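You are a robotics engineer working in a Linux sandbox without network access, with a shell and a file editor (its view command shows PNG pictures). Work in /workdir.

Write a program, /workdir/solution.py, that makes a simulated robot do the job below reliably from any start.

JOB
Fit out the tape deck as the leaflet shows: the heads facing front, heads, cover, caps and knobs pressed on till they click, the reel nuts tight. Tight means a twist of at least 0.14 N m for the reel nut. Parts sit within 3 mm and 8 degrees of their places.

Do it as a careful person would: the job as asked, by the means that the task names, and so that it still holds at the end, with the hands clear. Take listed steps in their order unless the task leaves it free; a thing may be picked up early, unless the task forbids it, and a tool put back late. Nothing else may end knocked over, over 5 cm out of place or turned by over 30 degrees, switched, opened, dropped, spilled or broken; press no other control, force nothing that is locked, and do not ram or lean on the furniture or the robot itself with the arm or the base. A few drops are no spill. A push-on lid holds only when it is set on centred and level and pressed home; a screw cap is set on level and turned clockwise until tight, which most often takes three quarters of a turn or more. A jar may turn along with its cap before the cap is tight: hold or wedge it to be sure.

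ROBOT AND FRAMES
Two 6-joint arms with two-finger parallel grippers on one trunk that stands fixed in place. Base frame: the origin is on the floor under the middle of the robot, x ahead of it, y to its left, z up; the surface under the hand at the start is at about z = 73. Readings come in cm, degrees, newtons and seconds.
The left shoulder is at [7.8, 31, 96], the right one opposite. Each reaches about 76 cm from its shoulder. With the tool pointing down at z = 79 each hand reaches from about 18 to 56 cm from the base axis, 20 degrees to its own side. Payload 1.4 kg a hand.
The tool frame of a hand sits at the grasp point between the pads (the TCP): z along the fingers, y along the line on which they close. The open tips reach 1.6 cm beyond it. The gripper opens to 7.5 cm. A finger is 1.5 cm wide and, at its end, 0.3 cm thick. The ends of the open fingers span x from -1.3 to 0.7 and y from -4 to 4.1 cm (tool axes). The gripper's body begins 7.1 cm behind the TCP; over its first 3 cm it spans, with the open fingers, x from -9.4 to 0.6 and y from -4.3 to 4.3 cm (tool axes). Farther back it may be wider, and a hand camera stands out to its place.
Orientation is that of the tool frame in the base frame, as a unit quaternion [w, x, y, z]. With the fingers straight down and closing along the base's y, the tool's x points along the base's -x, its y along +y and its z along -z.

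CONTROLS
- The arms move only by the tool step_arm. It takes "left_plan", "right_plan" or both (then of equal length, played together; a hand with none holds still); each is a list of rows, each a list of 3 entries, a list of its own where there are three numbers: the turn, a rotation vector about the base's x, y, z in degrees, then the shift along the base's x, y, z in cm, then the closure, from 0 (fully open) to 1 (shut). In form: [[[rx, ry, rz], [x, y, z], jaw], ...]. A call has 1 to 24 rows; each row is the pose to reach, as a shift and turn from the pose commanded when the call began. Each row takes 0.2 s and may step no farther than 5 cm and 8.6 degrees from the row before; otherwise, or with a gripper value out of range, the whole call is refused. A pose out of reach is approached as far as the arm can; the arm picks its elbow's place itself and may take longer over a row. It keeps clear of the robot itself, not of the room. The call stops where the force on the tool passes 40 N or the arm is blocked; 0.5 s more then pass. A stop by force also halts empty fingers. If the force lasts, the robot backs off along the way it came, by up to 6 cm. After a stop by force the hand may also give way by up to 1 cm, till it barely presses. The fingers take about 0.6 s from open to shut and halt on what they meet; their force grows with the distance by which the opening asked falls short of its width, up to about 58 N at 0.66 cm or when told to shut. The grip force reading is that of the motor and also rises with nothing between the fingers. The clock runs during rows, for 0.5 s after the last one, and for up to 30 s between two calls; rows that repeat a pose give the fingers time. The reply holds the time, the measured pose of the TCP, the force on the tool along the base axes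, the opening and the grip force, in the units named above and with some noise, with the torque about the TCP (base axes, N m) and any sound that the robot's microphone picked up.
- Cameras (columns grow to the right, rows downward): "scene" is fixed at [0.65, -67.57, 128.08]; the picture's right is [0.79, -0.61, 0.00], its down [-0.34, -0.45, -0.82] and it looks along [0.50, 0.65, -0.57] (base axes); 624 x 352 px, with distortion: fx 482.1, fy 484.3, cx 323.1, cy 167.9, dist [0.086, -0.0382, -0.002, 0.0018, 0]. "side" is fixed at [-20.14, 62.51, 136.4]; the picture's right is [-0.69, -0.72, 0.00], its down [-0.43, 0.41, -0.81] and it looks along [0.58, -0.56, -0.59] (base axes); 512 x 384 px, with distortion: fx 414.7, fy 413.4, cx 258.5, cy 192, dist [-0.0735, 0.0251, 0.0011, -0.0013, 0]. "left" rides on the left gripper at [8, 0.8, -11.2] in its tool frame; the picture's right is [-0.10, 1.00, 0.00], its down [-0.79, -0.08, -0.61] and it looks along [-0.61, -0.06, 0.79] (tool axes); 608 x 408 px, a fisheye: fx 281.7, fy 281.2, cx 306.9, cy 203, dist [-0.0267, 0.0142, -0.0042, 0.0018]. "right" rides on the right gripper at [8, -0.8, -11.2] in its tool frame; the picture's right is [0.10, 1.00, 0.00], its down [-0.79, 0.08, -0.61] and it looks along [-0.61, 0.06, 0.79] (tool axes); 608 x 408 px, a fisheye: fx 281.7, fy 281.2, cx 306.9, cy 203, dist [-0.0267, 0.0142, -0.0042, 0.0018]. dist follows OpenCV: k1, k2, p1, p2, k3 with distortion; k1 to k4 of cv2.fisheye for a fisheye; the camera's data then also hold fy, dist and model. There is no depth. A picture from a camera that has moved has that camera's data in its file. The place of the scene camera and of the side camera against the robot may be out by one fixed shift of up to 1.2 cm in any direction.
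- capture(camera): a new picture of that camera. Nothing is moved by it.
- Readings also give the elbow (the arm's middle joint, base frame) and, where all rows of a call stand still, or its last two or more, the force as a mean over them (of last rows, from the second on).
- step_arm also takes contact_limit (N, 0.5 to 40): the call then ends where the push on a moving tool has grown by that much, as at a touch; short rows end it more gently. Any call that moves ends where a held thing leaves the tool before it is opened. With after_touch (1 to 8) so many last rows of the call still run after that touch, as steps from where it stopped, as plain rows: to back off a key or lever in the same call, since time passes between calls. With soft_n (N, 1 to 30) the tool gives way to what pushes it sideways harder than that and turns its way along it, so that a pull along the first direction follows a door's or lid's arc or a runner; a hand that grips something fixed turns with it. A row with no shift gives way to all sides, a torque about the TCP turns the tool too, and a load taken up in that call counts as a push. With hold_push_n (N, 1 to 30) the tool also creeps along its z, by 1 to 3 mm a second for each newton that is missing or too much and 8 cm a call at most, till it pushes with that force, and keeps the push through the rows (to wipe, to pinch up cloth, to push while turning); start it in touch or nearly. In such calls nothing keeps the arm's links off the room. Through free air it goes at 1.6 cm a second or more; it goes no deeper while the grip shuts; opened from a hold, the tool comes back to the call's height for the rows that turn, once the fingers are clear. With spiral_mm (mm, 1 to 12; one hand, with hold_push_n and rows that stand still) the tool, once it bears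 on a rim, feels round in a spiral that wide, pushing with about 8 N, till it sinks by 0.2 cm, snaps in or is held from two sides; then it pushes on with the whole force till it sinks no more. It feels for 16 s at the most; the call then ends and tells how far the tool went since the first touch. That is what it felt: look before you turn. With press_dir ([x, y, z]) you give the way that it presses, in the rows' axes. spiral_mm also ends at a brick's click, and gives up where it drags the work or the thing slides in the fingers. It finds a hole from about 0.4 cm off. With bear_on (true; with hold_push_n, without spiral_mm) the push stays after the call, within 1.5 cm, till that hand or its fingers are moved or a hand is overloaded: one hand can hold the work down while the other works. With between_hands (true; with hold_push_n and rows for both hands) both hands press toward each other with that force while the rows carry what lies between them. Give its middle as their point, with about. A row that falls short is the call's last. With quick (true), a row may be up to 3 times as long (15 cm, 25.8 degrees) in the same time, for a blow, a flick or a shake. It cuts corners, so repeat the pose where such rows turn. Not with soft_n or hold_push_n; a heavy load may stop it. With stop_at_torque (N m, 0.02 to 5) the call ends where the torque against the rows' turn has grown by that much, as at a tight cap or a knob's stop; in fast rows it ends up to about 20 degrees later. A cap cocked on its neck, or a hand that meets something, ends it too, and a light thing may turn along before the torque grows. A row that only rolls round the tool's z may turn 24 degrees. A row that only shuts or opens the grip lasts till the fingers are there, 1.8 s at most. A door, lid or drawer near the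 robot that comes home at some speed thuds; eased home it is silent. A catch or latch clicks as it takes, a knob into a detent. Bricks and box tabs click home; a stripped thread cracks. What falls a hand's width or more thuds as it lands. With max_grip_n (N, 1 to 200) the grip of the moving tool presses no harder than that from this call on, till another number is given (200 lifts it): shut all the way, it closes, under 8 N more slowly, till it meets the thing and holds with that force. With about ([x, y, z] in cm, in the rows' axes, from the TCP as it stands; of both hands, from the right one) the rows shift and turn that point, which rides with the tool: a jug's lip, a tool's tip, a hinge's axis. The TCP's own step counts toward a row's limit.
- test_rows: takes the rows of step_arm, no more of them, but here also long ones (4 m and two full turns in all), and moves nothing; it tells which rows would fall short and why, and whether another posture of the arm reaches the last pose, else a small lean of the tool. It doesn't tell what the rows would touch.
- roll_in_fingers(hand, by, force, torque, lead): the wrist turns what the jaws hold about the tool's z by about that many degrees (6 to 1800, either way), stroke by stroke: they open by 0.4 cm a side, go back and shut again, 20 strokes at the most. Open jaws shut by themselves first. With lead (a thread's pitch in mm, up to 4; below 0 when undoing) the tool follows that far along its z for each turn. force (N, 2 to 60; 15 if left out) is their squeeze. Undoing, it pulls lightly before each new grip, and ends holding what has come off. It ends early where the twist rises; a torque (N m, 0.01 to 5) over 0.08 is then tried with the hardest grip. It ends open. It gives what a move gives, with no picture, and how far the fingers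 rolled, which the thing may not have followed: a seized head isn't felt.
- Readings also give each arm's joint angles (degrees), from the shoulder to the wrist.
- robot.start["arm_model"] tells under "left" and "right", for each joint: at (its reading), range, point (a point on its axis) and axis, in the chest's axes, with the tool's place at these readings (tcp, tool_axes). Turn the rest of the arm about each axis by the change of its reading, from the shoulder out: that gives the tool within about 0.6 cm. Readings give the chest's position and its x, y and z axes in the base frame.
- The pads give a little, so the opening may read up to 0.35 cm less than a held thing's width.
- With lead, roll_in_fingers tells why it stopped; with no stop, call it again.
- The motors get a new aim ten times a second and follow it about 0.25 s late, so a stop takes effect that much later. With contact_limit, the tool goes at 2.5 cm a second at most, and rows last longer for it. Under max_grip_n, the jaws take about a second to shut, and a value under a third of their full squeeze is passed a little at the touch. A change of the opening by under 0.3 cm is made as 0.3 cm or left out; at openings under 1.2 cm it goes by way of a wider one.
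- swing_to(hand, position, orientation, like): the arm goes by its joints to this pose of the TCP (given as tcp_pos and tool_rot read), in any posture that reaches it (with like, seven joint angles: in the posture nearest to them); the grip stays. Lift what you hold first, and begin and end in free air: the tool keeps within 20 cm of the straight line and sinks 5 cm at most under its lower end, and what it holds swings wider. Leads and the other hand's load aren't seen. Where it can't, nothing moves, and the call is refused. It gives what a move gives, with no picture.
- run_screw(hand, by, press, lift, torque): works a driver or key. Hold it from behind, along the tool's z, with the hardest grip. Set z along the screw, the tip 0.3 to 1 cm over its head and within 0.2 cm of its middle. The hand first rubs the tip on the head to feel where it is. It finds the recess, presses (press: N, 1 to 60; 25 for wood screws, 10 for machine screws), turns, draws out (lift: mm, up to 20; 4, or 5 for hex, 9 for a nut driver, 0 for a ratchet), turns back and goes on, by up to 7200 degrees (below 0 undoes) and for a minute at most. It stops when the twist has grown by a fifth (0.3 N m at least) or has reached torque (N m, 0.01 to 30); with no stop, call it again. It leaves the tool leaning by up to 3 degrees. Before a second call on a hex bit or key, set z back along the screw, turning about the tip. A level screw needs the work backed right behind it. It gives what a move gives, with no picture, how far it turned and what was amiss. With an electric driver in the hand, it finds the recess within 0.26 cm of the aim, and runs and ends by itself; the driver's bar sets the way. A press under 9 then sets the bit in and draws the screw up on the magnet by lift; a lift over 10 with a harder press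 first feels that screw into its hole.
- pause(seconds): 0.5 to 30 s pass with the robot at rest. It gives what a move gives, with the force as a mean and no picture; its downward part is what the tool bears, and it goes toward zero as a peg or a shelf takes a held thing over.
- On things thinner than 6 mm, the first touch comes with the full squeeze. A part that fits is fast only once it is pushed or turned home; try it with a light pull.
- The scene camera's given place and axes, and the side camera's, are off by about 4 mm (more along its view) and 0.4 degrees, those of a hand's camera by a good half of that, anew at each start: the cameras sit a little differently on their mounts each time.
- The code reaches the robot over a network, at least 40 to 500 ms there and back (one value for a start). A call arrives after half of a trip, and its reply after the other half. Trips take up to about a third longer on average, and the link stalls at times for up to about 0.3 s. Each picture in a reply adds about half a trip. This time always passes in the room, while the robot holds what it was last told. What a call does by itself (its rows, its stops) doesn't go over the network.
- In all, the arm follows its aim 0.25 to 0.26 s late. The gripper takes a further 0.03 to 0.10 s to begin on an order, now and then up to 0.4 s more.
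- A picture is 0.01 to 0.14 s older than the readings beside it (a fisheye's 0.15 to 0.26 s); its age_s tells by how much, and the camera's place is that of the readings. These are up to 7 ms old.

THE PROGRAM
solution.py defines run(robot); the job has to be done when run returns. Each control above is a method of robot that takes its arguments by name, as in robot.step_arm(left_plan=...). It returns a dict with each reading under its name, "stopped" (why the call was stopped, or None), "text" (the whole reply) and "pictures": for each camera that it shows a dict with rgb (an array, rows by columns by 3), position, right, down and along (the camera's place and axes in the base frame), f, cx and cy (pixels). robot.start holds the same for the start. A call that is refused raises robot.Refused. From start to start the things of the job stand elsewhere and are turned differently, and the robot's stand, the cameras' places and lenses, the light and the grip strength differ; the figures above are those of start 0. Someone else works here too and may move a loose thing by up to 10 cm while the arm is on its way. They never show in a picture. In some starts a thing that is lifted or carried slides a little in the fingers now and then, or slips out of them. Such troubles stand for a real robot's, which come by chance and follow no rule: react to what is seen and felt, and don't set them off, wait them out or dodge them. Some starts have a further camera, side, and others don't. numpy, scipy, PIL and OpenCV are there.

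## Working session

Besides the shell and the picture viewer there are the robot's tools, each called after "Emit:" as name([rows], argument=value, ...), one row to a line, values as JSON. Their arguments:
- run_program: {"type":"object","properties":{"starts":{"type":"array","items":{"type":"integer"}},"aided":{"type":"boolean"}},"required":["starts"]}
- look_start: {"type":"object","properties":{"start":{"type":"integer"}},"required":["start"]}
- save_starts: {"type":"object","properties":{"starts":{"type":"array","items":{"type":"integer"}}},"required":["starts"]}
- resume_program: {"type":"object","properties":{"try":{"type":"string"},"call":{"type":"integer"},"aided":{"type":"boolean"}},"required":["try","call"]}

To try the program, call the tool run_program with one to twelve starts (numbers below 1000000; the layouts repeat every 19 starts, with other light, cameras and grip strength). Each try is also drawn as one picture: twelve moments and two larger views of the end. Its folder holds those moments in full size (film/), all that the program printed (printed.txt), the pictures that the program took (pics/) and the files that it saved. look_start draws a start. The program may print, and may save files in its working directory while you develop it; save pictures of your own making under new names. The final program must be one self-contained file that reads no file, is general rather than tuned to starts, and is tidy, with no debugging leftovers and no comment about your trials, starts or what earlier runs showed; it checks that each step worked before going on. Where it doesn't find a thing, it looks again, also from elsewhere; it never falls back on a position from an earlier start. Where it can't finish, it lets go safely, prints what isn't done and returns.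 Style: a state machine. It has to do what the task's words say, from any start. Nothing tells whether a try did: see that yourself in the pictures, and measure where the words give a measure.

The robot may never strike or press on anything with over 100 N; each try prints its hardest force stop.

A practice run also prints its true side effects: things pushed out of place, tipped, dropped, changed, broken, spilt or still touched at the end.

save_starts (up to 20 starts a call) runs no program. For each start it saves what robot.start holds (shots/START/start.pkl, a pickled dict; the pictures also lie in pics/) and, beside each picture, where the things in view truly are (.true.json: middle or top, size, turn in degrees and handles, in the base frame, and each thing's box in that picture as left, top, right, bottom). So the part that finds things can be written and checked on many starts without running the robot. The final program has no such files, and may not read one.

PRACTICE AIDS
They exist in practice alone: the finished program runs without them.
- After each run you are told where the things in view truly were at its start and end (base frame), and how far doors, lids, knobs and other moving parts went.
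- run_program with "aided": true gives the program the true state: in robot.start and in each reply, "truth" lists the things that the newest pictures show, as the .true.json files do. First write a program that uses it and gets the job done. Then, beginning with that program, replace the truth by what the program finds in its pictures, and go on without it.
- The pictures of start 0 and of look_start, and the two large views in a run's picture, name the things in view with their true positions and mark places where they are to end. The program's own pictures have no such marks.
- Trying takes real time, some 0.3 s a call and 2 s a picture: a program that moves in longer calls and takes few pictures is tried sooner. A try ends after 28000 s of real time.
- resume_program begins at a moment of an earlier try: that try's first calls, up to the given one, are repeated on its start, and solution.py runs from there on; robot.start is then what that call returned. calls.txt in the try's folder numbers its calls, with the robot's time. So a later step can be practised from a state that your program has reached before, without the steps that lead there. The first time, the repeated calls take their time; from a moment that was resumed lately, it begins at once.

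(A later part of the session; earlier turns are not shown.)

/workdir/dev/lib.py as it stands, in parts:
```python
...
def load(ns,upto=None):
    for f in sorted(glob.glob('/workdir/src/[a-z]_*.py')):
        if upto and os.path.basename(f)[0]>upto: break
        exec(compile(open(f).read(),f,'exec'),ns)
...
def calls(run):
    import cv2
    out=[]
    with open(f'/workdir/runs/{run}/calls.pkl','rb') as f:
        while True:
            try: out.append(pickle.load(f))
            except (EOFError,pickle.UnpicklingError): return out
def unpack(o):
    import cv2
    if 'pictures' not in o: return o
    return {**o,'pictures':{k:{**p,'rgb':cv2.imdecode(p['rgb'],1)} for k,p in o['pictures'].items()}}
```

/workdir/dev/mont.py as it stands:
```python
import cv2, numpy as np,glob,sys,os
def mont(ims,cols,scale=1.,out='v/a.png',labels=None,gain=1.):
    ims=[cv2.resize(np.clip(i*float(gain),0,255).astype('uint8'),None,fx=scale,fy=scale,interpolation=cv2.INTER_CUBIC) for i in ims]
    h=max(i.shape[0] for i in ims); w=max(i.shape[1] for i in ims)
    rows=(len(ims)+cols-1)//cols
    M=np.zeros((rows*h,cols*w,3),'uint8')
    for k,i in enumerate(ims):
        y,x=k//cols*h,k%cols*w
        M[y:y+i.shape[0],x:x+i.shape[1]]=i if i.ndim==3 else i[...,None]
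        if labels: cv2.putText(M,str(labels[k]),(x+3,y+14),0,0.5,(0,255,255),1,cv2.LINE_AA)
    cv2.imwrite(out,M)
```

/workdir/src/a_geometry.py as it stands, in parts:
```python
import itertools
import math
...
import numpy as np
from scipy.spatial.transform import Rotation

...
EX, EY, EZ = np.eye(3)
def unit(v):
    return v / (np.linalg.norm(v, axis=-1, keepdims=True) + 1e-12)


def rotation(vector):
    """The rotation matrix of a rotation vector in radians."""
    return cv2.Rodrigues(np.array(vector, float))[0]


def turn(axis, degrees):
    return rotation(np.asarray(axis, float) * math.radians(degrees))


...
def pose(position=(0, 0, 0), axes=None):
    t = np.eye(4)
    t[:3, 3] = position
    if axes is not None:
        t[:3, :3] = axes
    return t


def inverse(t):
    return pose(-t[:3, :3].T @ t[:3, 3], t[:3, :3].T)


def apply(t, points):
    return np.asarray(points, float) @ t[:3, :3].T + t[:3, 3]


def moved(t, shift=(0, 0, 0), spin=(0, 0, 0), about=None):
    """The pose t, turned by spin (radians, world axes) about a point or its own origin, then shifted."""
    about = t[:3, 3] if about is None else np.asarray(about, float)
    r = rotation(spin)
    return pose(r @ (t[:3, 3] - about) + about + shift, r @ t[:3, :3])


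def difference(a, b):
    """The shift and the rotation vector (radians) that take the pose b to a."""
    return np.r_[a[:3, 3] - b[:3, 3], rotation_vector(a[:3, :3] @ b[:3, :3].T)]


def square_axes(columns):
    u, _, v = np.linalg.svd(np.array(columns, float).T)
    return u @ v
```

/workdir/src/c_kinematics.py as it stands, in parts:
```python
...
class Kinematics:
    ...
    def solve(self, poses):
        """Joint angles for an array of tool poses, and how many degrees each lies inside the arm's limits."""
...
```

View /workdir/v/a.png

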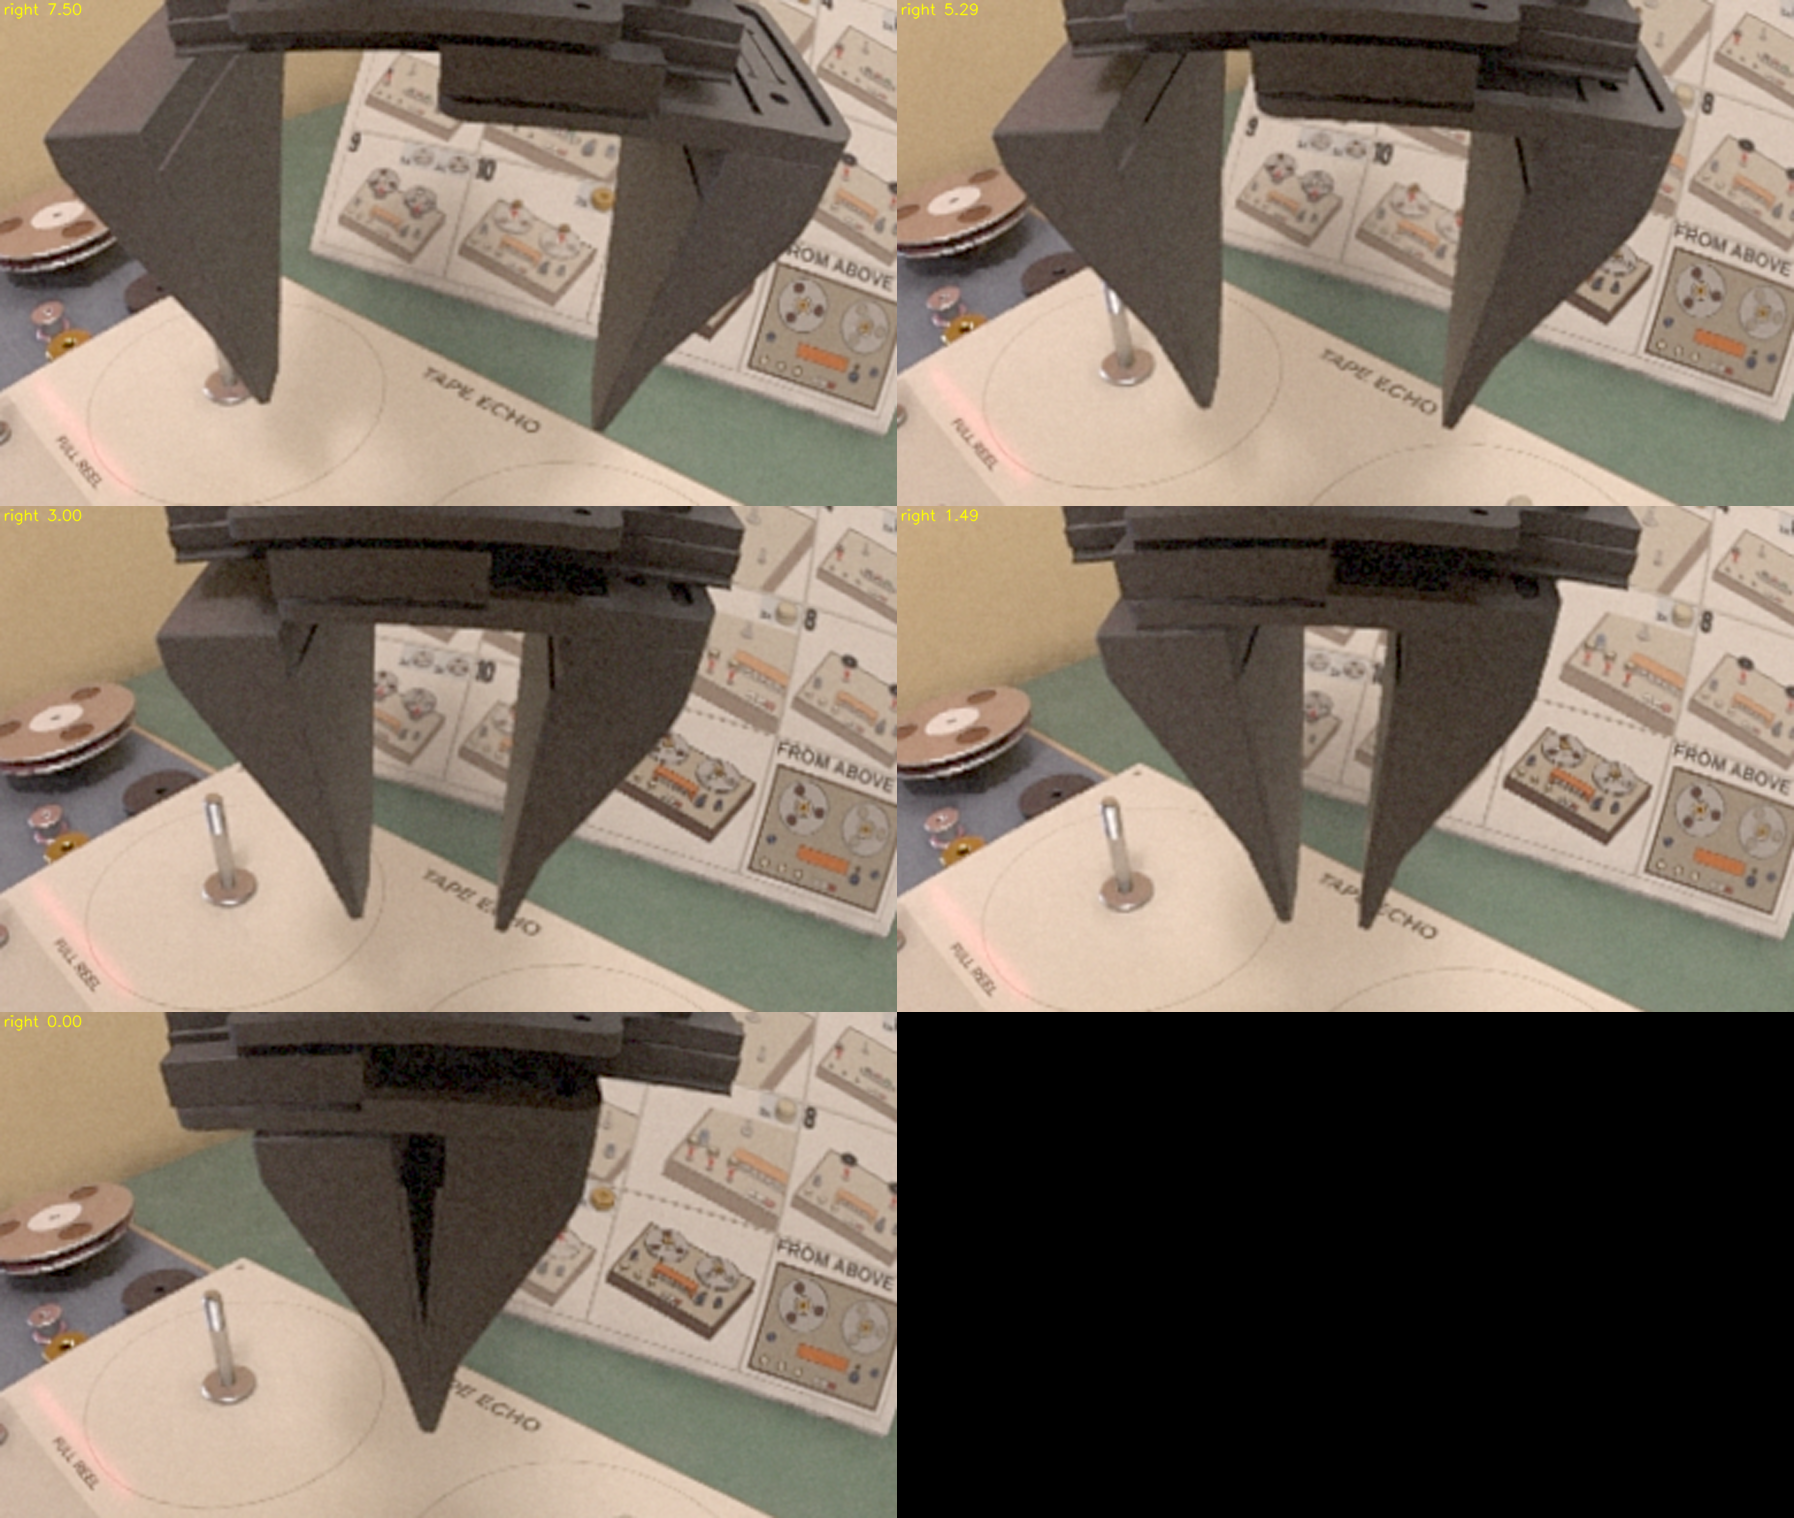

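```bash
cd /workdir; python - <<'E'
import re
s=open('src/a_geometry.py').read()
s=s.replace("from scipy.spatial.transform import Rotation","from scipy.spatial import ConvexHull\nfrom scipy.spatial.transform import Rotation")
s+='''

def spread(low, high, step):
    """Evenly spaced values from low to high, about a step apart."""
    return np.linspace(low, high, max(2, int(round(abs(high - low) / step)) + 1))


def grid(*axes):
    """All combinations of the values along the axes, as an array whose last index picks the axis."""
    return np.stack(np.meshgrid(*axes, indexing='ij'), axis=-1)
'''
open('src/a_geometry.py','w').write(s)
E
cat > src/b_shapes.py <<'E'


# ---------------------------------------------------------------------------------------------- shapes

class Solid:
    """A convex body, given by its corners."""

    def __init__(self, corners):
        self.corners = np.reshape(corners, (-1, 3)).astype(float)
        planes = np.unique(ConvexHull(self.corners).equations.round(5), axis=0)
        self.normals, self.offsets = planes[:, :3], planes[:, 3]

    def distance(self, points):
        """How far points lie outside (a lower bound); below zero inside."""
        return (points @ self.normals.T + self.offsets).max(-1)

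    def hides(self, eye, points, margin):
        """Whether the body, grown by a margin, stands between the eye and each point."""
        height = self.normals @ eye + self.offsets - margin
        slope = (points - eye) @ self.normals.T + 1e-9
        crossing = -height / slope
        entry = np.where(slope < 0, crossing, 0).max(1)
        return entry < np.where(slope > 0, crossing, 1).min(1).clip(max=1)


def segment(a, b, step):
    """Points along a straight edge, each with the edge's direction: an array of rows of six."""
    a, b = np.array(a, float), np.array(b, float)
    count = max(1, int(round(np.linalg.norm(b - a) / step)))
    points = a + np.outer((np.arange(count) + 0.5) / count, b - a)
    return np.c_[points, np.tile(unit(b - a), (count, 1))]


def circle(radius, z, step, x=0.0, y=0.0):
    a = np.linspace(0, 2 * np.pi, max(12, int(2 * np.pi * radius / step)), endpoint=False)
    return np.c_[x + radius * np.cos(a), y + radius * np.sin(a), z + 0 * a, -np.sin(a), np.cos(a), 0 * a]


def rectangle(x0, x1, y0, y1, z, step):
    corners = [(x0, y0, z), (x1, y0, z), (x1, y1, z), (x0, y1, z)]
    return np.vstack([segment(a, b, step) for a, b in zip(corners, corners[1:] + corners[:1])])


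def placed(t, edges):
    """Edge points and their directions, carried along by a pose."""
    return np.c_[apply(t, edges[:, :3]), edges[:, 3:] @ t[:3, :3].T]


def block(x0, x1, y0, y1, z0, z1):
    return Solid(grid((x0, x1), (y0, y1), (z0, z1)))


def drum(radius, z0, z1, x=0.0, y=0.0):
    return Solid([circle(radius, z, radius * 0.39, x, y)[:, :3] for z in (z0, z1)])


class Shape:
    """A thing made of upright drums (radius, bottom, top[, x, y]) and blocks (ranges of x, y and z)."""

    def __init__(self, drums=(), blocks=(), rings=(), step=0.25):
        self.drums = [(*d, 0.0, 0.0)[:5] for d in drums]
        self.step = step
        self.solids = [drum(*d) for d in self.drums] + [block(*b) for b in blocks]
        edges = [circle(r, z, step) for r, z in rings]
        edges += [circle(r, z, step, x, y) for r, z0, z1, x, y in self.drums for z in (z0, z1)]
        for x0, x1, y0, y1, z0, z1 in blocks:
            edges += [rectangle(x0, x1, y0, y1, z, step) for z in (z0, z1)]
            edges += [segment((x, y, z0), (x, y, z1), step) for x in (x0, x1) for y in (y0, y1)]
        self.edges = np.vstack(edges)
        corners = np.vstack([s.corners for s in self.solids])
        self.low, self.high = corners.min(0), corners.max(0)
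        self.centre = (self.low + self.high) / 2
        self.radius = np.linalg.norm(corners - self.centre, axis=1).max()
        middles = [circle(r, z, 0.5, x, y) for r, z0, z1, x, y in self.drums for z in spread(z0, z1, 0.6)[1:-1]]
        self.skin = np.vstack([corners, self.edges[::2, :3]] + [m[:, :3] for m in middles])

    def hides(self, eye, points, margin):
        return np.any([s.hides(eye, points, margin) for s in self.solids], axis=0)

    def distance(self, points):
        return np.min([s.distance(points) for s in self.solids], axis=0)

    def outline(self, eye):
        """The edges and flanks that show from an eye point (all in the shape's own frame)."""
        edges = [self.edges]
        for radius, z0, z1, x, y in self.drums:
            toward = np.array([eye[0] - x, eye[1] - y, 0.0])
            if np.linalg.norm(toward) > 2 * radius:
                angle = math.degrees(math.acos(radius / np.linalg.norm(toward)))
                for side in (-1, 1):
                    foot = (x, y, 0) + radius * turn(EZ, side * angle) @ unit(toward)
                    edges.append(segment(foot + z0 * EZ, foot + z1 * EZ, self.step))
        edges = np.vstack(edges)
        return edges[~self.hides(eye, edges[:, :3], -0.02)]
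E
cat > src/d_pictures.py <<'E'


# ---------------------------------------------------------------------------------------------- pictures

def sample(image, pixels):
    """An image's values at fractional pixels, given in an array of any shape."""
    flat = np.reshape(pixels, (-1, 2)).astype(np.float32)
    padded = np.vstack([flat, np.zeros((-len(flat) % 1024 + 1024, 2), np.float32)]).reshape(-1, 1024, 2)
    values = cv2.remap(image, padded, None, cv2.INTER_LINEAR).reshape(-1, *image.shape[2:])
    return values[:len(flat)].reshape(pixels.shape[:-1] + image.shape[2:])


class View:
    """A hand camera's picture, with the poses of the camera and the hand."""

    def __init__(self, picture, camera, tool, hand):
        self.camera, self.tool, self.hand = camera, tool, hand
        self.focal = np.array([picture['f'], picture['fy']])
        self.middle = np.array([picture['cx'], picture['cy']])
        self.lens = np.r_[picture['dist'][3::-1], 1.0]
        rgb = np.asarray(picture['rgb'])
        self.colour = cv2.GaussianBlur(rgb.astype(np.float32), (0, 0), 0.6)
        rows, columns = np.nonzero(cv2.blur(rgb.max(2), (5, 5)) > 25)
        rim = np.percentile(np.hypot(columns - self.middle[0], rows - self.middle[1]), 99.95)
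        lit = np.zeros(rgb.shape[:2], np.uint8)
        cv2.circle(lit, tuple(int(c) for c in self.middle), int(rim) - 3, 1, -1)
        self.lit = cv2.erode(lit, np.ones((7, 7), np.uint8), borderValue=0)
        self.grains = {}

    @property
    def eye(self):
        return self.camera[:3, 3]

    def in_hand(self):
        """The same view with the tool's frame for its world."""
        view = copy.copy(self)
        view.camera, view.tool = inverse(self.tool) @ self.camera, np.eye(4)
        return view

    def pixels(self, points):
        x = (points - self.eye) @ self.camera[:3, :3]
        off_axis = np.hypot(x[..., 0], x[..., 1]) + 1e-9
        angle = np.arctan2(off_axis, x[..., 2])
        return x[..., :2] * (angle * np.polyval(self.lens, np.minimum(angle, 1.5) ** 2) / off_axis)[..., None] * self.focal + self.middle

    def rays(self, pixels):
        m = (pixels - self.middle) / self.focal
        bent = np.linalg.norm(m, axis=-1, keepdims=True) + 1e-9
        angle = bent
        for _ in range(5):
            angle = bent / np.polyval(self.lens, np.minimum(angle, 1.5) ** 2)
        return np.concatenate([m * np.sin(angle) / bent, np.cos(angle)], axis=-1) @ self.camera[:3, :3].T

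    def shows(self, points, things=(), margin=0.12):
        """Which points lie in the picture, hidden neither by the hand nor by one of the things."""
        shown = sample(self.lit, self.pixels(points)) > 0
        bodies = [(self.hand, self.tool, margin)] + [(t.shape, t.pose, -0.03) for t in things]
        for shape, at, grown in bodies:
            back = inverse(at)
            eye, local = apply(back, self.eye), apply(back, points)
            rays = unit(local - eye)
            near = shown & (np.linalg.norm(np.cross(rays, shape.centre - eye), axis=1) < shape.radius + margin)
            if near.any():
                shown[near] = ~shape.hides(eye, local[near], grown)
        return shown

    def crossings(self, edges):
        """Where edges lie in the picture, and their directions there."""
        pixels = self.pixels(edges[:, :3])
        return pixels, unit(self.pixels(edges[:, :3] + 0.02 * edges[:, 3:6]) - pixels)

    def match(self, edges, reach):
        """Looks across each edge, so many pixels to either side, for its true place in the picture.

        Rows of six look for any change of colour. Rows of ten also name the mix of red, green and blue that is
        higher on the edge's left, and whether it is a thin line. Returns the normals of the planes through the
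        eye in which the edges were found, and a weight for each, which is zero where there was none.
        """
        pixels, along = self.crossings(edges)
        across = np.c_[along[:, 1], -along[:, 0]]
        steps = np.arange(-reach - 2.5, reach + 2.6, 0.5)
        line = pixels[:, None] + steps[:, None] * across[:, None]
        profile = sum(sample(self.colour, line + a * along[:, None]) for a in (-1, 0, 1)) / 3
        brightness = profile.mean((1, 2))[:, None] + 25
        if edges.shape[1] == 6:
            response = np.linalg.norm(profile[:, 6:-2] - profile[:, 2:-6], axis=2) / 1.7
        else:
            p = np.einsum('nkc,nc->nk', profile, edges[:, 6:9])
            response = np.where(edges[:, 9:] > 0, 1.4 * (2 * p[:, 4:-4] - p[:, :-8] - p[:, 8:]), p[:, 6:-2] - p[:, 2:-6])
        before, here, after = (response[:, k:k + response.shape[1] - 2] / brightness for k in range(3))
        steps = steps[5:-5]
        peaks = np.where((here >= before) & (here >= after) & (here > 0.05), np.minimum(here, 0.3) + 0.1 * here, 0)
        best = np.arange(len(edges)), np.argmax(peaks * np.exp(-0.5 * (steps / reach) ** 2), axis=1)
        shift = steps[best[1]] + 0.25 * (before - after)[best] / np.minimum((before - 2 * here + after)[best], -1e-6)
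        found = pixels + shift.clip(-reach - 1, reach + 1)[:, None] * across
        return unit(np.cross(self.rays(found), edges[:, 3:6])), np.minimum(1, peaks[best] / 0.15)

    def misfit(self, points, normals):
        """How many pixels points lie off their planes, and how that changes per cm of their motion."""
        offset = points - self.eye
        slope = normals * (self.focal[0] / np.linalg.norm(offset, axis=1))[:, None]
        return np.sum(slope * offset, axis=1), slope

    def grain(self, blur):
        """The direction of the picture's edges as a field of doubled angles, of length 0 (no edge) to 1."""
        if blur not in self.grains:
            image = np.sqrt(cv2.GaussianBlur(self.colour, (0, 0), 0.5) + 10)
            gx, gy = (cv2.Sobel(image, -1, *d, scale=1 / 8) for d in ((1, 0), (0, 1)))
            xx, yy, xy = (gx * gx).mean(2), (gy * gy).mean(2), (gx * gy).mean(2)
            doubled = np.dstack([yy - xx, -2 * xy]) / (xx + yy + 0.15 ** 2)[..., None]
            self.grains[blur] = cv2.GaussianBlur(doubled, (0, 0), blur) if blur else doubled
        return self.grains[blur]

    def support(self, edges, shifts, blur):
        """How well the picture bears out edges, summed over them, for each of several shifts of the whole."""
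        pixels, along = self.crossings(edges)
        middle = edges[:, :3].mean(0)
        pixels = pixels + (self.pixels(middle + shifts) - self.pixels(middle))[:, None]
        doubled = np.c_[along[:, 0] ** 2 - along[:, 1] ** 2, 2 * along[:, 0] * along[:, 1]]
        return np.einsum('snc,nc->s', sample(self.grain(blur), pixels), doubled)


def robust_weights(misfit, scale):
    return 1 / (1 + (misfit / scale) ** 2) ** 2 / scale ** 2


def seen_edges(shape, at, view, things):
    edges = placed(at, shape.outline(apply(inverse(at), view.eye)))
    return edges[view.shows(edges[:, :3], things)]


def support(shape, at, views, things=(), shifts=np.zeros((1, 3)), blur=0):
    """How well the views bear out a shape at a pose (0 to 1), for each shift. What is barely in sight gets little."""
    total, count = np.zeros(len(shifts)), 0
    for view in views:
        edges = seen_edges(shape, at, view, things)
        if len(edges):
            total += view.support(edges, shifts, blur)
            count += len(edges)
    return total / (count + 15)


def refine(shape, at, views, freedom, things=(), reaches=(2.5, 1.5, 1.5), expected=None):
    """Fits a shape's pose to its edges in the views.

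    The columns of freedom are the ways in which the pose may differ from the expected one: shifts and spins about
    the shape's middle, each of the size that is to be reckoned with.
    """
    expected = at if expected is None else expected
    pivot = apply(expected, shape.centre)

    def pose_at(amounts):
        motion = freedom @ amounts
        return moved(expected, motion[:3], motion[3:], pivot)

    amounts = np.linalg.pinv(freedom) @ np.r_[apply(at, shape.centre) - pivot, difference(at, expected)[3:]]
    for reach in reaches:
        at, matches = pose_at(amounts), []
        for view in views:
            edges = seen_edges(shape, at, view, things)
            if len(edges):
                matches.append((view, apply(inverse(at), edges[:, :3]), *view.match(edges, reach)))
        for scale in np.geomspace(max(0.5, reach / 2), 0.5, 4):
            at, information, pull = pose_at(amounts), np.eye(len(amounts)), -amounts
            for view, own, normals, weights in matches:
                points = apply(at, own)
                misfit, slope = view.misfit(points, normals)
                jacobian = np.c_[slope, np.cross(points - apply(at, shape.centre), slope)] @ freedom
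                weighted = jacobian.T * weights * robust_weights(misfit, scale) * 0.25
                information, pull = information + weighted @ jacobian, pull - weighted @ misfit
            amounts = amounts + np.linalg.solve(information, pull)
    return pose_at(amounts)


def freedom_of(shifts=(), spins=()):
    """The matrix for refine from shifts (cm) and spins (rotation vectors in degrees)."""
    return np.array([np.r_[s, 0, 0, 0] for s in shifts] + [np.r_[0, 0, 0, np.radians(s)] for s in spins]).T
E
sed -i 's/^import itertools/import copy\nimport itertools/' src/a_geometry.py
cat > dev/dims.py <<'E'
import sys; sys.path.insert(0,'/workdir/dev')
from lib import *; load(globals(),'d')
from mont import mont
from scipy.optimize import least_squares
np.set_printoptions(suppress=True,precision=3,linewidth=200)
class NoHand:
    centre=np.zeros(3); radius=0
def fitdims(build,x0,views,sig=.3,reaches=(4,2.5,1.5,1.5),things=()):
    """build(x,view)->edges (fixed count, world), visible mask"""
    x0=np.array(x0,float); x=x0.copy(); sig=np.ones(len(x))*sig
    for reach in reaches:
        M=[]
        for v in views:
            e,vis=build(x,v); vis&=v.shows(e[:,:3],things)
            if vis.sum()<3: continue
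            J=np.stack([(build(x+.002*d,v,True)[0][vis,:3]-e[vis,:3])/.002 for d in np.eye(len(x))],-1)
            M.append((v,e[vis,:3],J,*v.match(e[vis],reach)))
        dx=np.zeros(len(x))
        for sc in np.geomspace(max(.5,reach/2),.4,6):
            H=np.diag(1/sig**2); g=-(x+dx-x0)/sig**2; R=[]
            for v,P,J,n,w in M:
                r,s=v.misfit(P+J@dx,n); A=np.einsum('nc,nck->nk',s,J); W=A.T*w*robust_weights(r,sc)*.25; H=H+W@A; g=g-W@r; R.append(r[w>0])
            dx+=np.linalg.solve(H,g)
        x+=dx
    R=np.concatenate(R); return x,np.sqrt(np.diag(np.linalg.inv(H))),np.median(abs(R)),len(R)
def overlay(v,edges,c,half,px=240,col=(0,255,0)):
    d=unit(c-v.eye); r=unit(np.cross(d,EZ if abs(d[2])<.97 else EX)); dn=np.cross(d,r); g=np.linspace(-half,half,px)
    im=sample(v.colour,v.pixels(c+g[None,:,None]*r+g[:,None,None]*dn))[...,::-1]
    im=np.ascontiguousarray(((im/255.)**.75*255).astype('uint8'))
    for P in edges[:,:3]:
        q=P-v.eye; q=q*np.linalg.norm(c-v.eye)/(q@d); u=(np.array([q@r,q@dn])+half)/2/half*(px-1)
        if abs(u).max()<1e4: cv2.circle(im,tuple(int(a*16) for a in u),10,col,-1,cv2.LINE_AA,4)
    return im
E
cat > dev/fing3.py <<'E'
from dims import *
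def tool(o,side):
    q=o[side+'_tool_rot']; return pose(o[side+'_tcp_pos'],Rotation.from_quat(q[1:]+q[:1]).as_matrix())
VS=[]
for k,run in enumerate(('009_start0','009_start38')):
    C=calls(run)
    for i,(n,kw,o) in enumerate(C):
        if n=='capture':
            side=kw['camera']; p=unpack(o)['pictures'][side]; r=C[i-1][2]
            m=inverse(tool(r,side))@pose(p['position'],square_axes([p['right'],p['down'],p['along']]))
            v=View(p,m,np.eye(4),NoHand); v.w=r[side+'_gripper_width']; v.side=side; v.g=k*2+(side=='left'); v.m=m; VS.append(v)
pickle.dump(VS,open('dev/fviews.pkl','wb'))
def px(u,w,ox,oy): return np.array([607-(110+(u-ox)/2.3),407-(60+(w-oy)/2.3)])
def tri(pts):
    A=np.zeros((3,3));b=np.zeros(3)
    for i,(u,w),s in pts:
        v=VS[i]; r=v.rays(px(u,w,897*(i%2),506*(i//2))); M=np.eye(3)-np.outer(r,r); A+=M; b+=M@(v.eye-s*EY*v.w/2)
    return np.linalg.solve(A,b)
print([v.m[:3,3] for v in VS[::6]])
for name,s,P in [('L top',1,[(46,140),(157,640),(255,1137)]),('L knee1',1,[(58,175),(170,682),(263,1182)]),('L knee2',1,[(215,335),(318,850),(395,1357)]),('L tip',1,[(258,402),(352,917),(422,1431)]),('R top',-1,[(850,137),(714,606),(601,1100)]),('R knee1',-1,[(812,222),(692,705),(582,1205)]),('R knee2',-1,[(657,365),(543,862),(460,1365)]),('R tip',-1,[(603,431),(507,931),(436,1431)])]:
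    print(name,tri([(i,p,s) for i,p in zip((0,2,4),P)]))
E
python dev/fing3.py
```

```text
[array([  7.845,  -0.835, -11.201]), array([  8.024,   0.765, -11.175]), array([  7.967,  -0.841, -11.208]), array([  7.923,   0.853, -11.17 ])]
L top [ 0.726  2.502 -6.225]
L knee1 [ 0.862  2.451 -5.54 ]
L knee2 [ 0.519  0.801 -1.01 ]
L tip [0.771 0.298 1.181]
R top [ 0.651 -2.147 -7.073]
R knee1 [ 0.757 -2.165 -5.444]
R knee2 [ 0.907 -0.508 -1.627]
R tip [ 0.798 -0.058  1.125]
```

```bash
cd /workdir; cat > dev/fing4.py <<'E'
from dims import *
VS=[v for v in pickle.load(open('dev/fviews.pkl','rb')) if v.w>.5]
Z=[(.7,-2.6),(-5.1,-1.9),(-.9,1.0)]
def lines(x,w):
    E=[]
    for s in (-1,1):
        for k,(za,zb) in enumerate(Z):
            a,b,c,d=x[4*k:4*k+4]; A=np.array([a,s*(w/2+b),za]);B=np.array([c,s*(w/2+d),zb]); t=np.linspace(0,1,14)[:,None]
            E.append(np.c_[A+t*(B-A),np.tile(unit(B-A),(14,1))])
    return np.vstack(E)
def build(x,v,q=False):
    m=x[12+6*v.g:18+6*v.g]; e=lines(x,v.w); vis=np.ones(len(e),bool)
    if v.w<2.5: vis[:14]=False; vis[42:56]=False
    return placed(pose(m[:3],rotation(m[3:])),e),vis
x0=np.r_[-.85,0,-3.2,.1, .7,2.15,.7,.85, .7,.6,.65,.25,np.zeros(24)]
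x,sd,med,n=fitdims(build,x0,VS,np.r_[[.3]*12,([.13]*3+[.003]*3)*4],reaches=(7,5,3,2,1.5,1.5))
print(x[:12].reshape(3,4),sd[:12],x[12:].reshape(4,6),sd[12:18],med,n)
ims=[]
for v in VS[::4][:6]:
    im=cv2.resize((255*(v.colour[...,::-1]/255)**.6).astype('uint8'),None,fx=2,fy=2)
    for u in v.pixels(build(x,v)[0][:,:3]): cv2.circle(im,tuple(int(a) for a in (u+.5)*32-8),12,(0,255,0),-1,cv2.LINE_AA,4)
    ims.append(im[::-1,::-1][180:560,300:900])
mont(ims,3)
E
python dev/fing4.py
```

```text
[[-1.244 -0.018 -4.198  0.161]
 [ 0.626  2.442  0.604  1.129]
 [ 0.623  0.737  0.643  0.39 ]] [0.113 0.016 0.113 0.016 0.066 0.041 0.064 0.038 0.062 0.019 0.063 0.02 ] [[-0.062  0.186 -0.052  0.002 -0.    -0.   ]
 [ 0.051 -0.038  0.099  0.001  0.001 -0.002]
 [ 0.067 -0.207 -0.062  0.004 -0.     0.004]
 [-0.364  0.069  0.301  0.001 -0.     0.001]] [0.058 0.005 0.067 0.001 0.002 0.002] 0.16448273027963012 1533
```

View /workdir/v/a.png

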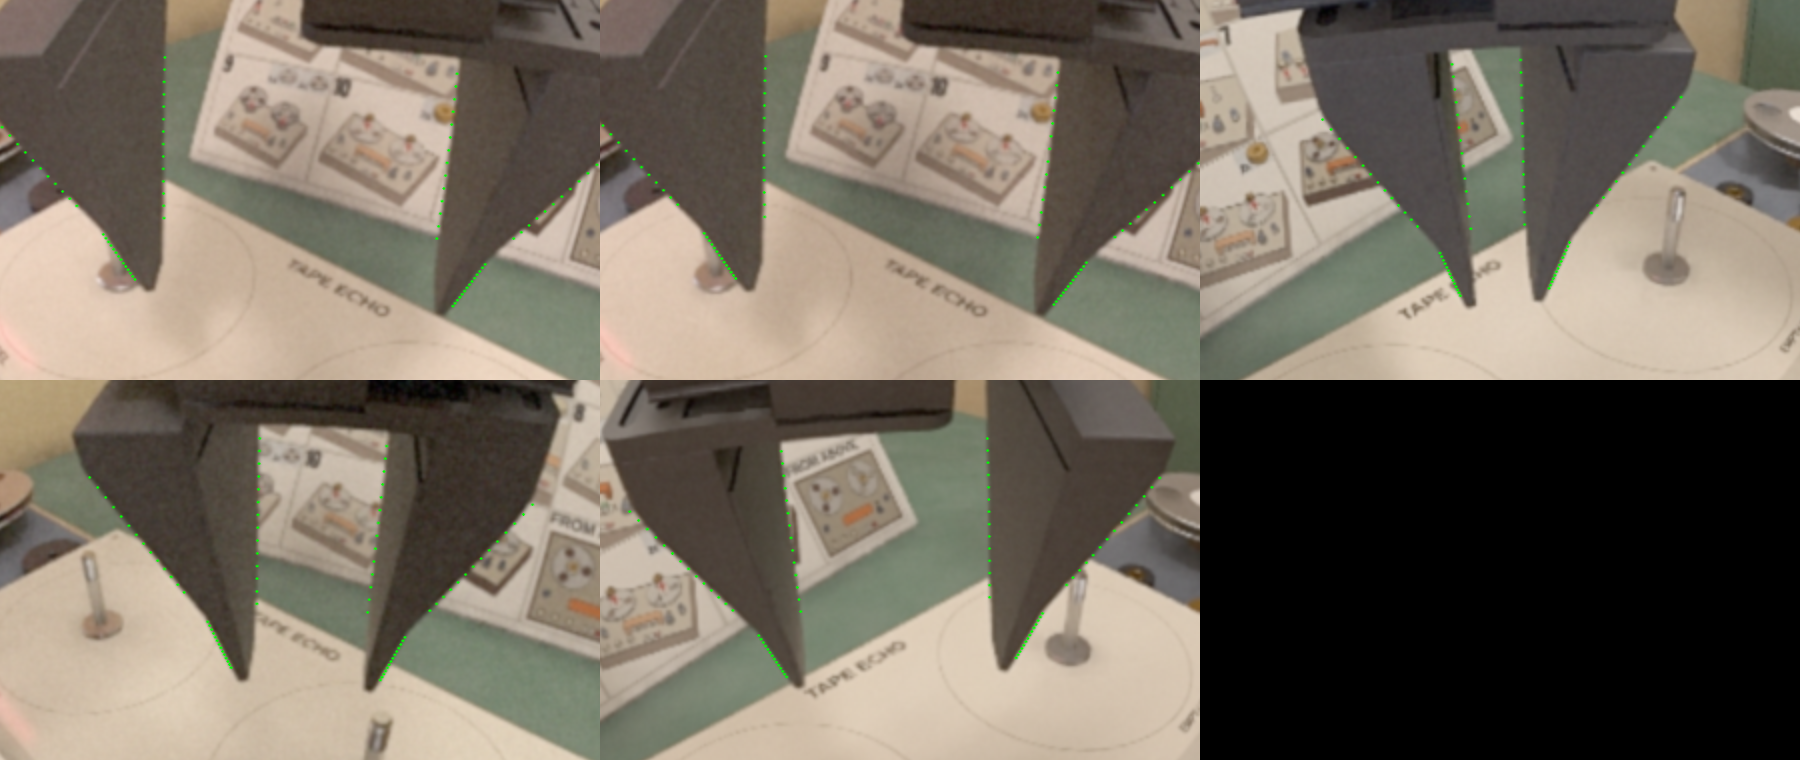

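```bash
cd /workdir; cat > dev/fing5.py <<'E'
from dims import *
def tool(o,side):
    q=o[side+'_tool_rot']; return pose(o[side+'_tcp_pos'],Rotation.from_quat(q[1:]+q[:1]).as_matrix())
VS=[v for v in pickle.load(open('dev/fviews.pkl','rb')) if v.w>.5]; g=4
for d in sorted(glob.glob('runs/00[67]_*/log.pkl')):
    st,log=pickle.load(open(d,'rb'))
    if d.endswith('start0/log.pkl'): continue
    for side in ('left','right'):
        r,c=[(o,c) for s,o,c in log if s==side][-1]; p=c['pictures'][side]
        m=inverse(tool(r,side))@pose(p['position'],square_axes([p['right'],p['down'],p['along']]))
        v=View(p,m,np.eye(4),NoHand); v.w=r[side+'_gripper_width']; v.side=side; v.g=g; g+=1; VS.append(v)
Z=[(.7,-2.6),(-5.1,-1.9),(-.9,1.0)]
def lines(x,w):
    E=[]
    for s in (-1,1):
        for k,(za,zb) in enumerate(Z):
            a,b,c,d=x[4*k:4*k+4]; A=np.array([a,s*(w/2+b),za]);B=np.array([c,s*(w/2+d),zb]); t=np.linspace(0,1,14)[:,None]
            E.append(np.c_[A+t*(B-A),np.tile(unit(B-A),(14,1))])
    for s in (-1,1): E.append([[.55,s*(w/2+b),x[12],0,1,0] for b in (.1,.14,.18)])
    return np.vstack(E)
x=np.r_[-1.244,-0.018,-4.198,0.161,0.626,2.442,0.604,1.129,0.623,0.737,0.643,0.39,1.4]
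M=np.zeros((g,6))
def vis(v):
    a=np.ones(90,bool)
    if v.w<2.5: a[:14]=False; a[42:56]=False
    return a
for it in range(4):
    for k in range(g):
        V=[v for v in VS if v.g==k]
        M[k]=fitdims(lambda m,v,q=0:(placed(pose(m[:3],rotation(m[3:])),lines(x,v.w)),vis(v)),np.zeros(6),V,[.18]*3+[.003]*3,reaches=(10,7,5,3,2,1.5))[0]
    mean=M.mean(0); print(mean,M.std(0)); M-=mean
    x,sd,med,n=fitdims(lambda x,v,q=0:(placed(pose(M[v.g,:3],rotation(M[v.g,3:])),lines(x,v.w)),vis(v)),x,VS,.3,reaches=(3,2,1.5))
    print(x,med,n)
print(M[:,:3].T)
E
python dev/fing5.py
```

```text
[ 0.056 -0.046 -0.016  0.001 -0.    -0.   ] [0.18  0.14  0.182 0.001 0.001 0.001]
[-1.175 -0.065 -4.156  0.126  0.688  2.399  0.689  1.057  0.687  0.686  0.679  0.35   1.421] 0.5852659978265962 4217
[ 0.072 -0.043 -0.116  0.     0.    -0.   ] [0.173 0.135 0.169 0.001 0.001 0.001]
[-1.08  -0.085 -4.078  0.104  0.696  2.395  0.73   1.011  0.729  0.651  0.712  0.321  1.403] 0.6293425464264946 4284
[ 0.068 -0.047 -0.117  0.     0.    -0.   ] [0.18  0.14  0.171 0.001 0.001 0.001]
[-1.034 -0.102 -4.023  0.084  0.678  2.417  0.753  0.976  0.76   0.617  0.731  0.298  1.384] 0.6076431958459914 4165
[ 0.074 -0.047 -0.12   0.     0.    -0.   ] [0.173 0.137 0.16  0.001 0.001 0.001]
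[-0.992 -0.116 -3.93   0.06   0.687  2.405  0.744  0.988  0.773  0.604  0.747  0.283  1.389] 0.6291734066042025 4131
[[-0.083  0.035  0.063 -0.375 -0.245  0.082  0.004  0.006 -0.04   0.316  0.132 -0.124  0.027 -0.003  0.226 -0.064 -0.267  0.243 -0.35   0.03  -0.069 -0.171 -0.076 -0.037  0.184  0.199 -0.051  0.018
  -0.23  -0.198  0.307  0.17   0.037 -0.11  -0.101  0.079  0.244  0.172  0.203 -0.184]
 [ 0.221  0.033 -0.194  0.118  0.046  0.073 -0.29   0.078  0.07  -0.109  0.166  0.147 -0.134 -0.282  0.151  0.145 -0.017  0.002 -0.247  0.193  0.047 -0.147  0.093 -0.09   0.006 -0.104 -0.046  0.052
   0.157  0.107  0.006  0.113  0.032  0.013 -0.017  0.067 -0.25  -0.081  0.111 -0.24 ]
 [-0.048  0.083 -0.108  0.255  0.322 -0.229  0.054 -0.23   0.256 -0.033 -0.034 -0.157 -0.073 -0.003 -0.008  0.09   0.199  0.02   0.27  -0.165 -0.184 -0.022  0.201  0.233 -0.114 -0.204 -0.098  0.036
  -0.062  0.246 -0.004 -0.221 -0.007 -0.04   0.184  0.156 -0.121 -0.102 -0.056 -0.283]]
```

```bash
cd /workdir; cat > dev/dims2.py <<'E'
from dims import *
D=pose((44.4,7.7,78.9),turn(EZ,-90)); Di=inverse(D)
class Hand0(Shape):
    def __init__(s):
        s.solids=[block(-9.4,.8,-6.3,6.3,-17,-5.5)]+[Solid([(x,sg*(3.75+y),z) for x,y,z in [(.7,0,1.6),(.7,.4,1.6),(-.6,0,1.6),(-.6,.4,1.6),(.7,0,-6),(.7,2.7,-6),(-7.5,0,-6),(-7.5,2.7,-6)]]) for sg in (-1,1)]; s.centre=np.array([-4,0,-6.]); s.radius=15
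H=Hand0(); VS=[]
for side,p,T in pickle.load(open('dev/views0.pkl','rb')):
    sg=1 if side=='left' else -1
    m=pose((8,.8*sg,-11.2),square_axes([[-.1*sg,1,0],[-.79,-.08*sg,-.61],[-.61,-.06*sg,.79]]))
    VS.append(View(p,Di@T,Di@T@inverse(m),H))
def drums_edges(ds,v,rings=(),n=16,ns=5):
    E=[];a=np.arange(n)*2*np.pi/n
    for r,z,x,y in [(r,z,x,y) for r,z0,z1,x,y in ds for z in (z0,z1)]+list(rings): E.append(np.c_[x+r*np.cos(a),y+r*np.sin(a),z+0*a,-np.sin(a),np.cos(a),0*a])
    for r,z0,z1,x,y in ds:
        t=np.array([v.eye[0]-x,v.eye[1]-y,0]); an=np.degrees(np.arccos(min(1,r/np.linalg.norm(t))))
        for s in (-1,1):
            f=(x,y,0)+r*turn(EZ,s*an)@unit(t); E.append(np.c_[f+np.outer(z0+(z1-z0)*(np.arange(ns)+.5)/ns,EZ),np.tile(EZ,(ns,1))])
    return np.vstack(E)
def box_edges(bs,n=5):
    E=[];t=(np.arange(n)+.5)[:,None]/n
    for b in bs:
        C=grid(b[:2],b[2:4],b[4:6])
        for A,B in [(C[0,i,j],C[1,i,j]) for i in (0,1) for j in (0,1)]+[(C[i,0,j],C[i,1,j]) for i in (0,1) for j in (0,1)]+[(C[i,j,0],C[i,j,1]) for i in (0,1) for j in (0,1)]:
            E.append(np.c_[A+t*(B-A),np.tile(unit(B-A),(n,1))])
    return np.vstack(E)
class T:
    def __init__(s,shape,at): s.shape=shape; s.pose=at
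deck=T(Shape(blocks=[(-17.6,17.6,-13.1,13.1,-5,-.1)]),np.eye(4))
ims=[]
def measure(name,fn,x0,c,half=2,far=32,sig=.15,reaches=(3,2,1.5,1.5),show=2):
    c=np.array(c,float); V=[v for v in VS if v.shows(c[None],[deck])[0]]; V.sort(key=lambda v:np.linalg.norm(v.eye-c)); V=V[:22]
    def build(x,v,q=False):
        d=fn(x); ds,bs,rs=d.get('d',[]),d.get('b',[]),d.get('r',[]); at=d.get('at',np.eye(4)); vv=copy.copy(v); vv.camera=inverse(at)@v.camera
        e=np.vstack(([drums_edges(ds,vv,rs)] if ds else [])+([box_edges(bs)] if bs else []))
        return placed(at,e),(None if q else ~Shape(ds,bs).hides(vv.eye,e[:,:3],-.02))
    x,sd,med,n=fitdims(build,x0,V,sig,reaches,[deck]); print(name,x,'sd max %.3f med %.2f n %d'%(sd.max(),med,n))
    for v in V[:show]:
        e,vis=build(x,v); ims.append(overlay(v,e[vis],c,half))
if __name__=='__main__':
  post=lambda x:dict(d=[(x[2],0,x[3],x[0],x[1]),(x[4],x[3],x[5],x[0],x[1])])
  for n,x in dict(spR=[8.5,5,1.1,.3,.35,4.7],spL=[-8.5,5,1.1,.3,.35,4.7],gL=[-13.9,-4.5,.6,.3,.3,3.2],gR=[13.9,-4.5,.6,.3,.3,3.2],capstan=[9.2,-4.55,.6,.3,.3,2.1],pinch=[9.2,-7.2,.6,.3,.3,3.2],k1=[-13.5,-10,.6,.3,.3,1.5],k2=[-9.2,-10,.6,.3,.3,1.5],k3=[-4.9,-10,.6,.3,.3,1.5]).items(): measure(n,post,x,[x[0],x[1],x[5]/2],max(1.5,x[5]*.6),reaches=(5,3,2,1.5,1.5),show=1)
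  for s in (-1,1): measure('peg',lambda x:dict(d=[(x[2],0,x[3],x[0],x[1])]),[s*5.85,-5.2,.25,1.7],[s*5.85,-5.2,.8],show=1)
  measure('socket',lambda x:dict(b=[(-x[0],x[0],x[1],x[2],0,x[3])]),[5.05,-6.2,-4.2,.8],[0,-5.2,.4],6,show=1)
  measure('keys',lambda x:dict(b=[(x[0]+k*x[1]-x[2],x[0]+k*x[1]+x[2],x[3],x[4],0,x[5]) for k in (-1,0,1)]),[2.4,2.2,.9,-11.3,-9.9,.6],[2.4,-10.6,.3],4,show=1)
  measure('body',lambda x:dict(b=[(-x[0],x[0],-x[1],x[1],x[2],x[3])]),[17.6,13.1,-5,-.2],[-17,-12,.3],6,show=1)
  W=lambda p:apply(Di,p)
  def part(n,c,fn,x0,half=2):
    c=W(c); measure(n,lambda x:{**fn(x[2:]),'at':pose((x[0],x[1],-5))},np.r_[c[:2],x0],c,half,show=1)
  part('table',[54.4,31.2,74.7],lambda x:dict(d=[(x[0],x[1],x[2],0,0)],r=[(x[3],x[2],0,0)]),[2.7,1.1,1.6,.45],3.2)
  part('guide',[47.4,35.3,74.7],lambda x:dict(d=[(x[0],0,x[1],0,0),(x[2],x[1],x[3]-x[1],0,0),(x[0],x[3]-x[1],x[3],0,0)],r=[(x[4],x[3],0,0)]),[1.2,.2,.9,1.6,.37])
  part('pinch',[53.2,-15.5,74.7],lambda x:dict(d=[(x[0],x[4],x[1],0,0)],r=[(x[2],x[1],0,0),(x[3],x[1],0,0)]),[1.5,1.55,.7,.37,.05])
  part('sleeve',[38.7,-16.6,75],lambda x:dict(d=[(x[0],0,x[1],0,0)],r=[(x[2],x[1],0,0)]),[.68,2.2,.37])
  part('nut',[46.9,30.5,74.7],lambda x:dict(d=[(x[0],x[1],x[2],0,0),(x[4],0,x[1],0,0)],r=[(x[3],x[2],0,0)]),[1.5,.5,1.7,.45,1.])
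  part('cap',[39.9,35.7,74.7],lambda x:dict(d=[(x[0],0,x[1],0,0)]),[.8,1.6])
  part('knob',[39.9,41.5,74.7],lambda x:dict(d=[(x[0],0,x[1],0,0)]),[1.1,1.7])
  for c in ([52.4,-27.8,77.7],[52.4,43.2,77.7]): part('reel',c,lambda x:dict(d=[(x[0],x[1],x[1]+.1,0,0),(x[0],x[2]-.1,x[2],0,0)],r=[(x[3],x[2],0,0),(x[4],x[2],0,0)]),[6.2,3.2,4.4,2.2,.45],7)
  mont(ims,8)
E
time python dev/dims2.py
```

```text
spR [8.498 4.998 1.183 0.29  0.372 4.579] sd max 0.010 med 0.31 n 1406
spL [-8.506  4.991  1.194  0.301  0.383  4.575] sd max 0.011 med 0.33 n 1293
gL [-13.997  -4.494   0.642   0.342   0.293   3.101] sd max 0.012 med 0.34 n 1337
gR [14.193 -4.497  0.642  0.341  0.286  3.09 ] sd max 0.011 med 0.35 n 1249
capstan [ 9.396 -4.606  0.614  0.41   0.292  2.089] sd max 0.012 med 0.40 n 1328
pinch [ 9.396 -7.19   0.64   0.377  0.29   3.088] sd max 0.011 med 0.36 n 1276
k1 [-13.707 -10.098   0.425   0.229   0.269   1.582] sd max 0.019 med 0.58 n 1039
k2 [ -9.302 -10.06    0.468   0.192   0.306   1.358] sd max 0.014 med 0.65 n 1185
k3 [ -4.997 -10.182   0.65    0.357   0.29    1.393] sd max 0.013 med 0.38 n 1269
peg [-6.005 -5.186  0.241  1.691] sd max 0.012 med 0.26 n 689
peg [ 5.996 -5.187  0.246  1.681] sd max 0.010 med 0.28 n 687
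socket [ 5.049 -6.194 -4.199  0.79 ] sd max 0.007 med 0.15 n 719
keys [  2.295   2.098   0.869 -11.461 -10.134   0.546] sd max 0.004 med 0.28 n 2448
body [17.622 13.1   -5.026 -0.2  ] sd max 0.150 med 0.57 n 6
table [-23.493   9.981   2.701   0.987   1.585   0.424] sd max 0.020 med 0.18 n 1057
guide [-27.601   2.994   1.157   0.152   0.856   1.606   0.329] sd max 0.014 med 0.28 n 1929
pinch [23.184  8.774  1.485  1.603  0.658  0.297  0.121] sd max 0.020 med 0.19 n 1417
sleeve [24.281 -5.683  0.655  2.192  0.311] sd max 0.009 med 0.19 n 1084
nut [-22.796   2.489   1.469   0.53    1.692   0.423   1.072] sd max 0.020 med 0.19 n 1129
cap [-28.     -4.49    0.765   1.491] sd max 0.015 med 0.31 n 737
knob [-33.801  -4.506   1.084   1.616] sd max 0.013 med 0.23 n 713
reel [35.462  7.97   6.293  3.14   4.414  2.172  0.42 ] sd max 0.020 med 0.22 n 1640
reel [-35.498   7.982   6.304   3.511   4.407   2.142   0.425] sd max 0.018 med 0.24 n 1719
real	0m26.716s
user	0m22.367s
sys	0m0.811s
```

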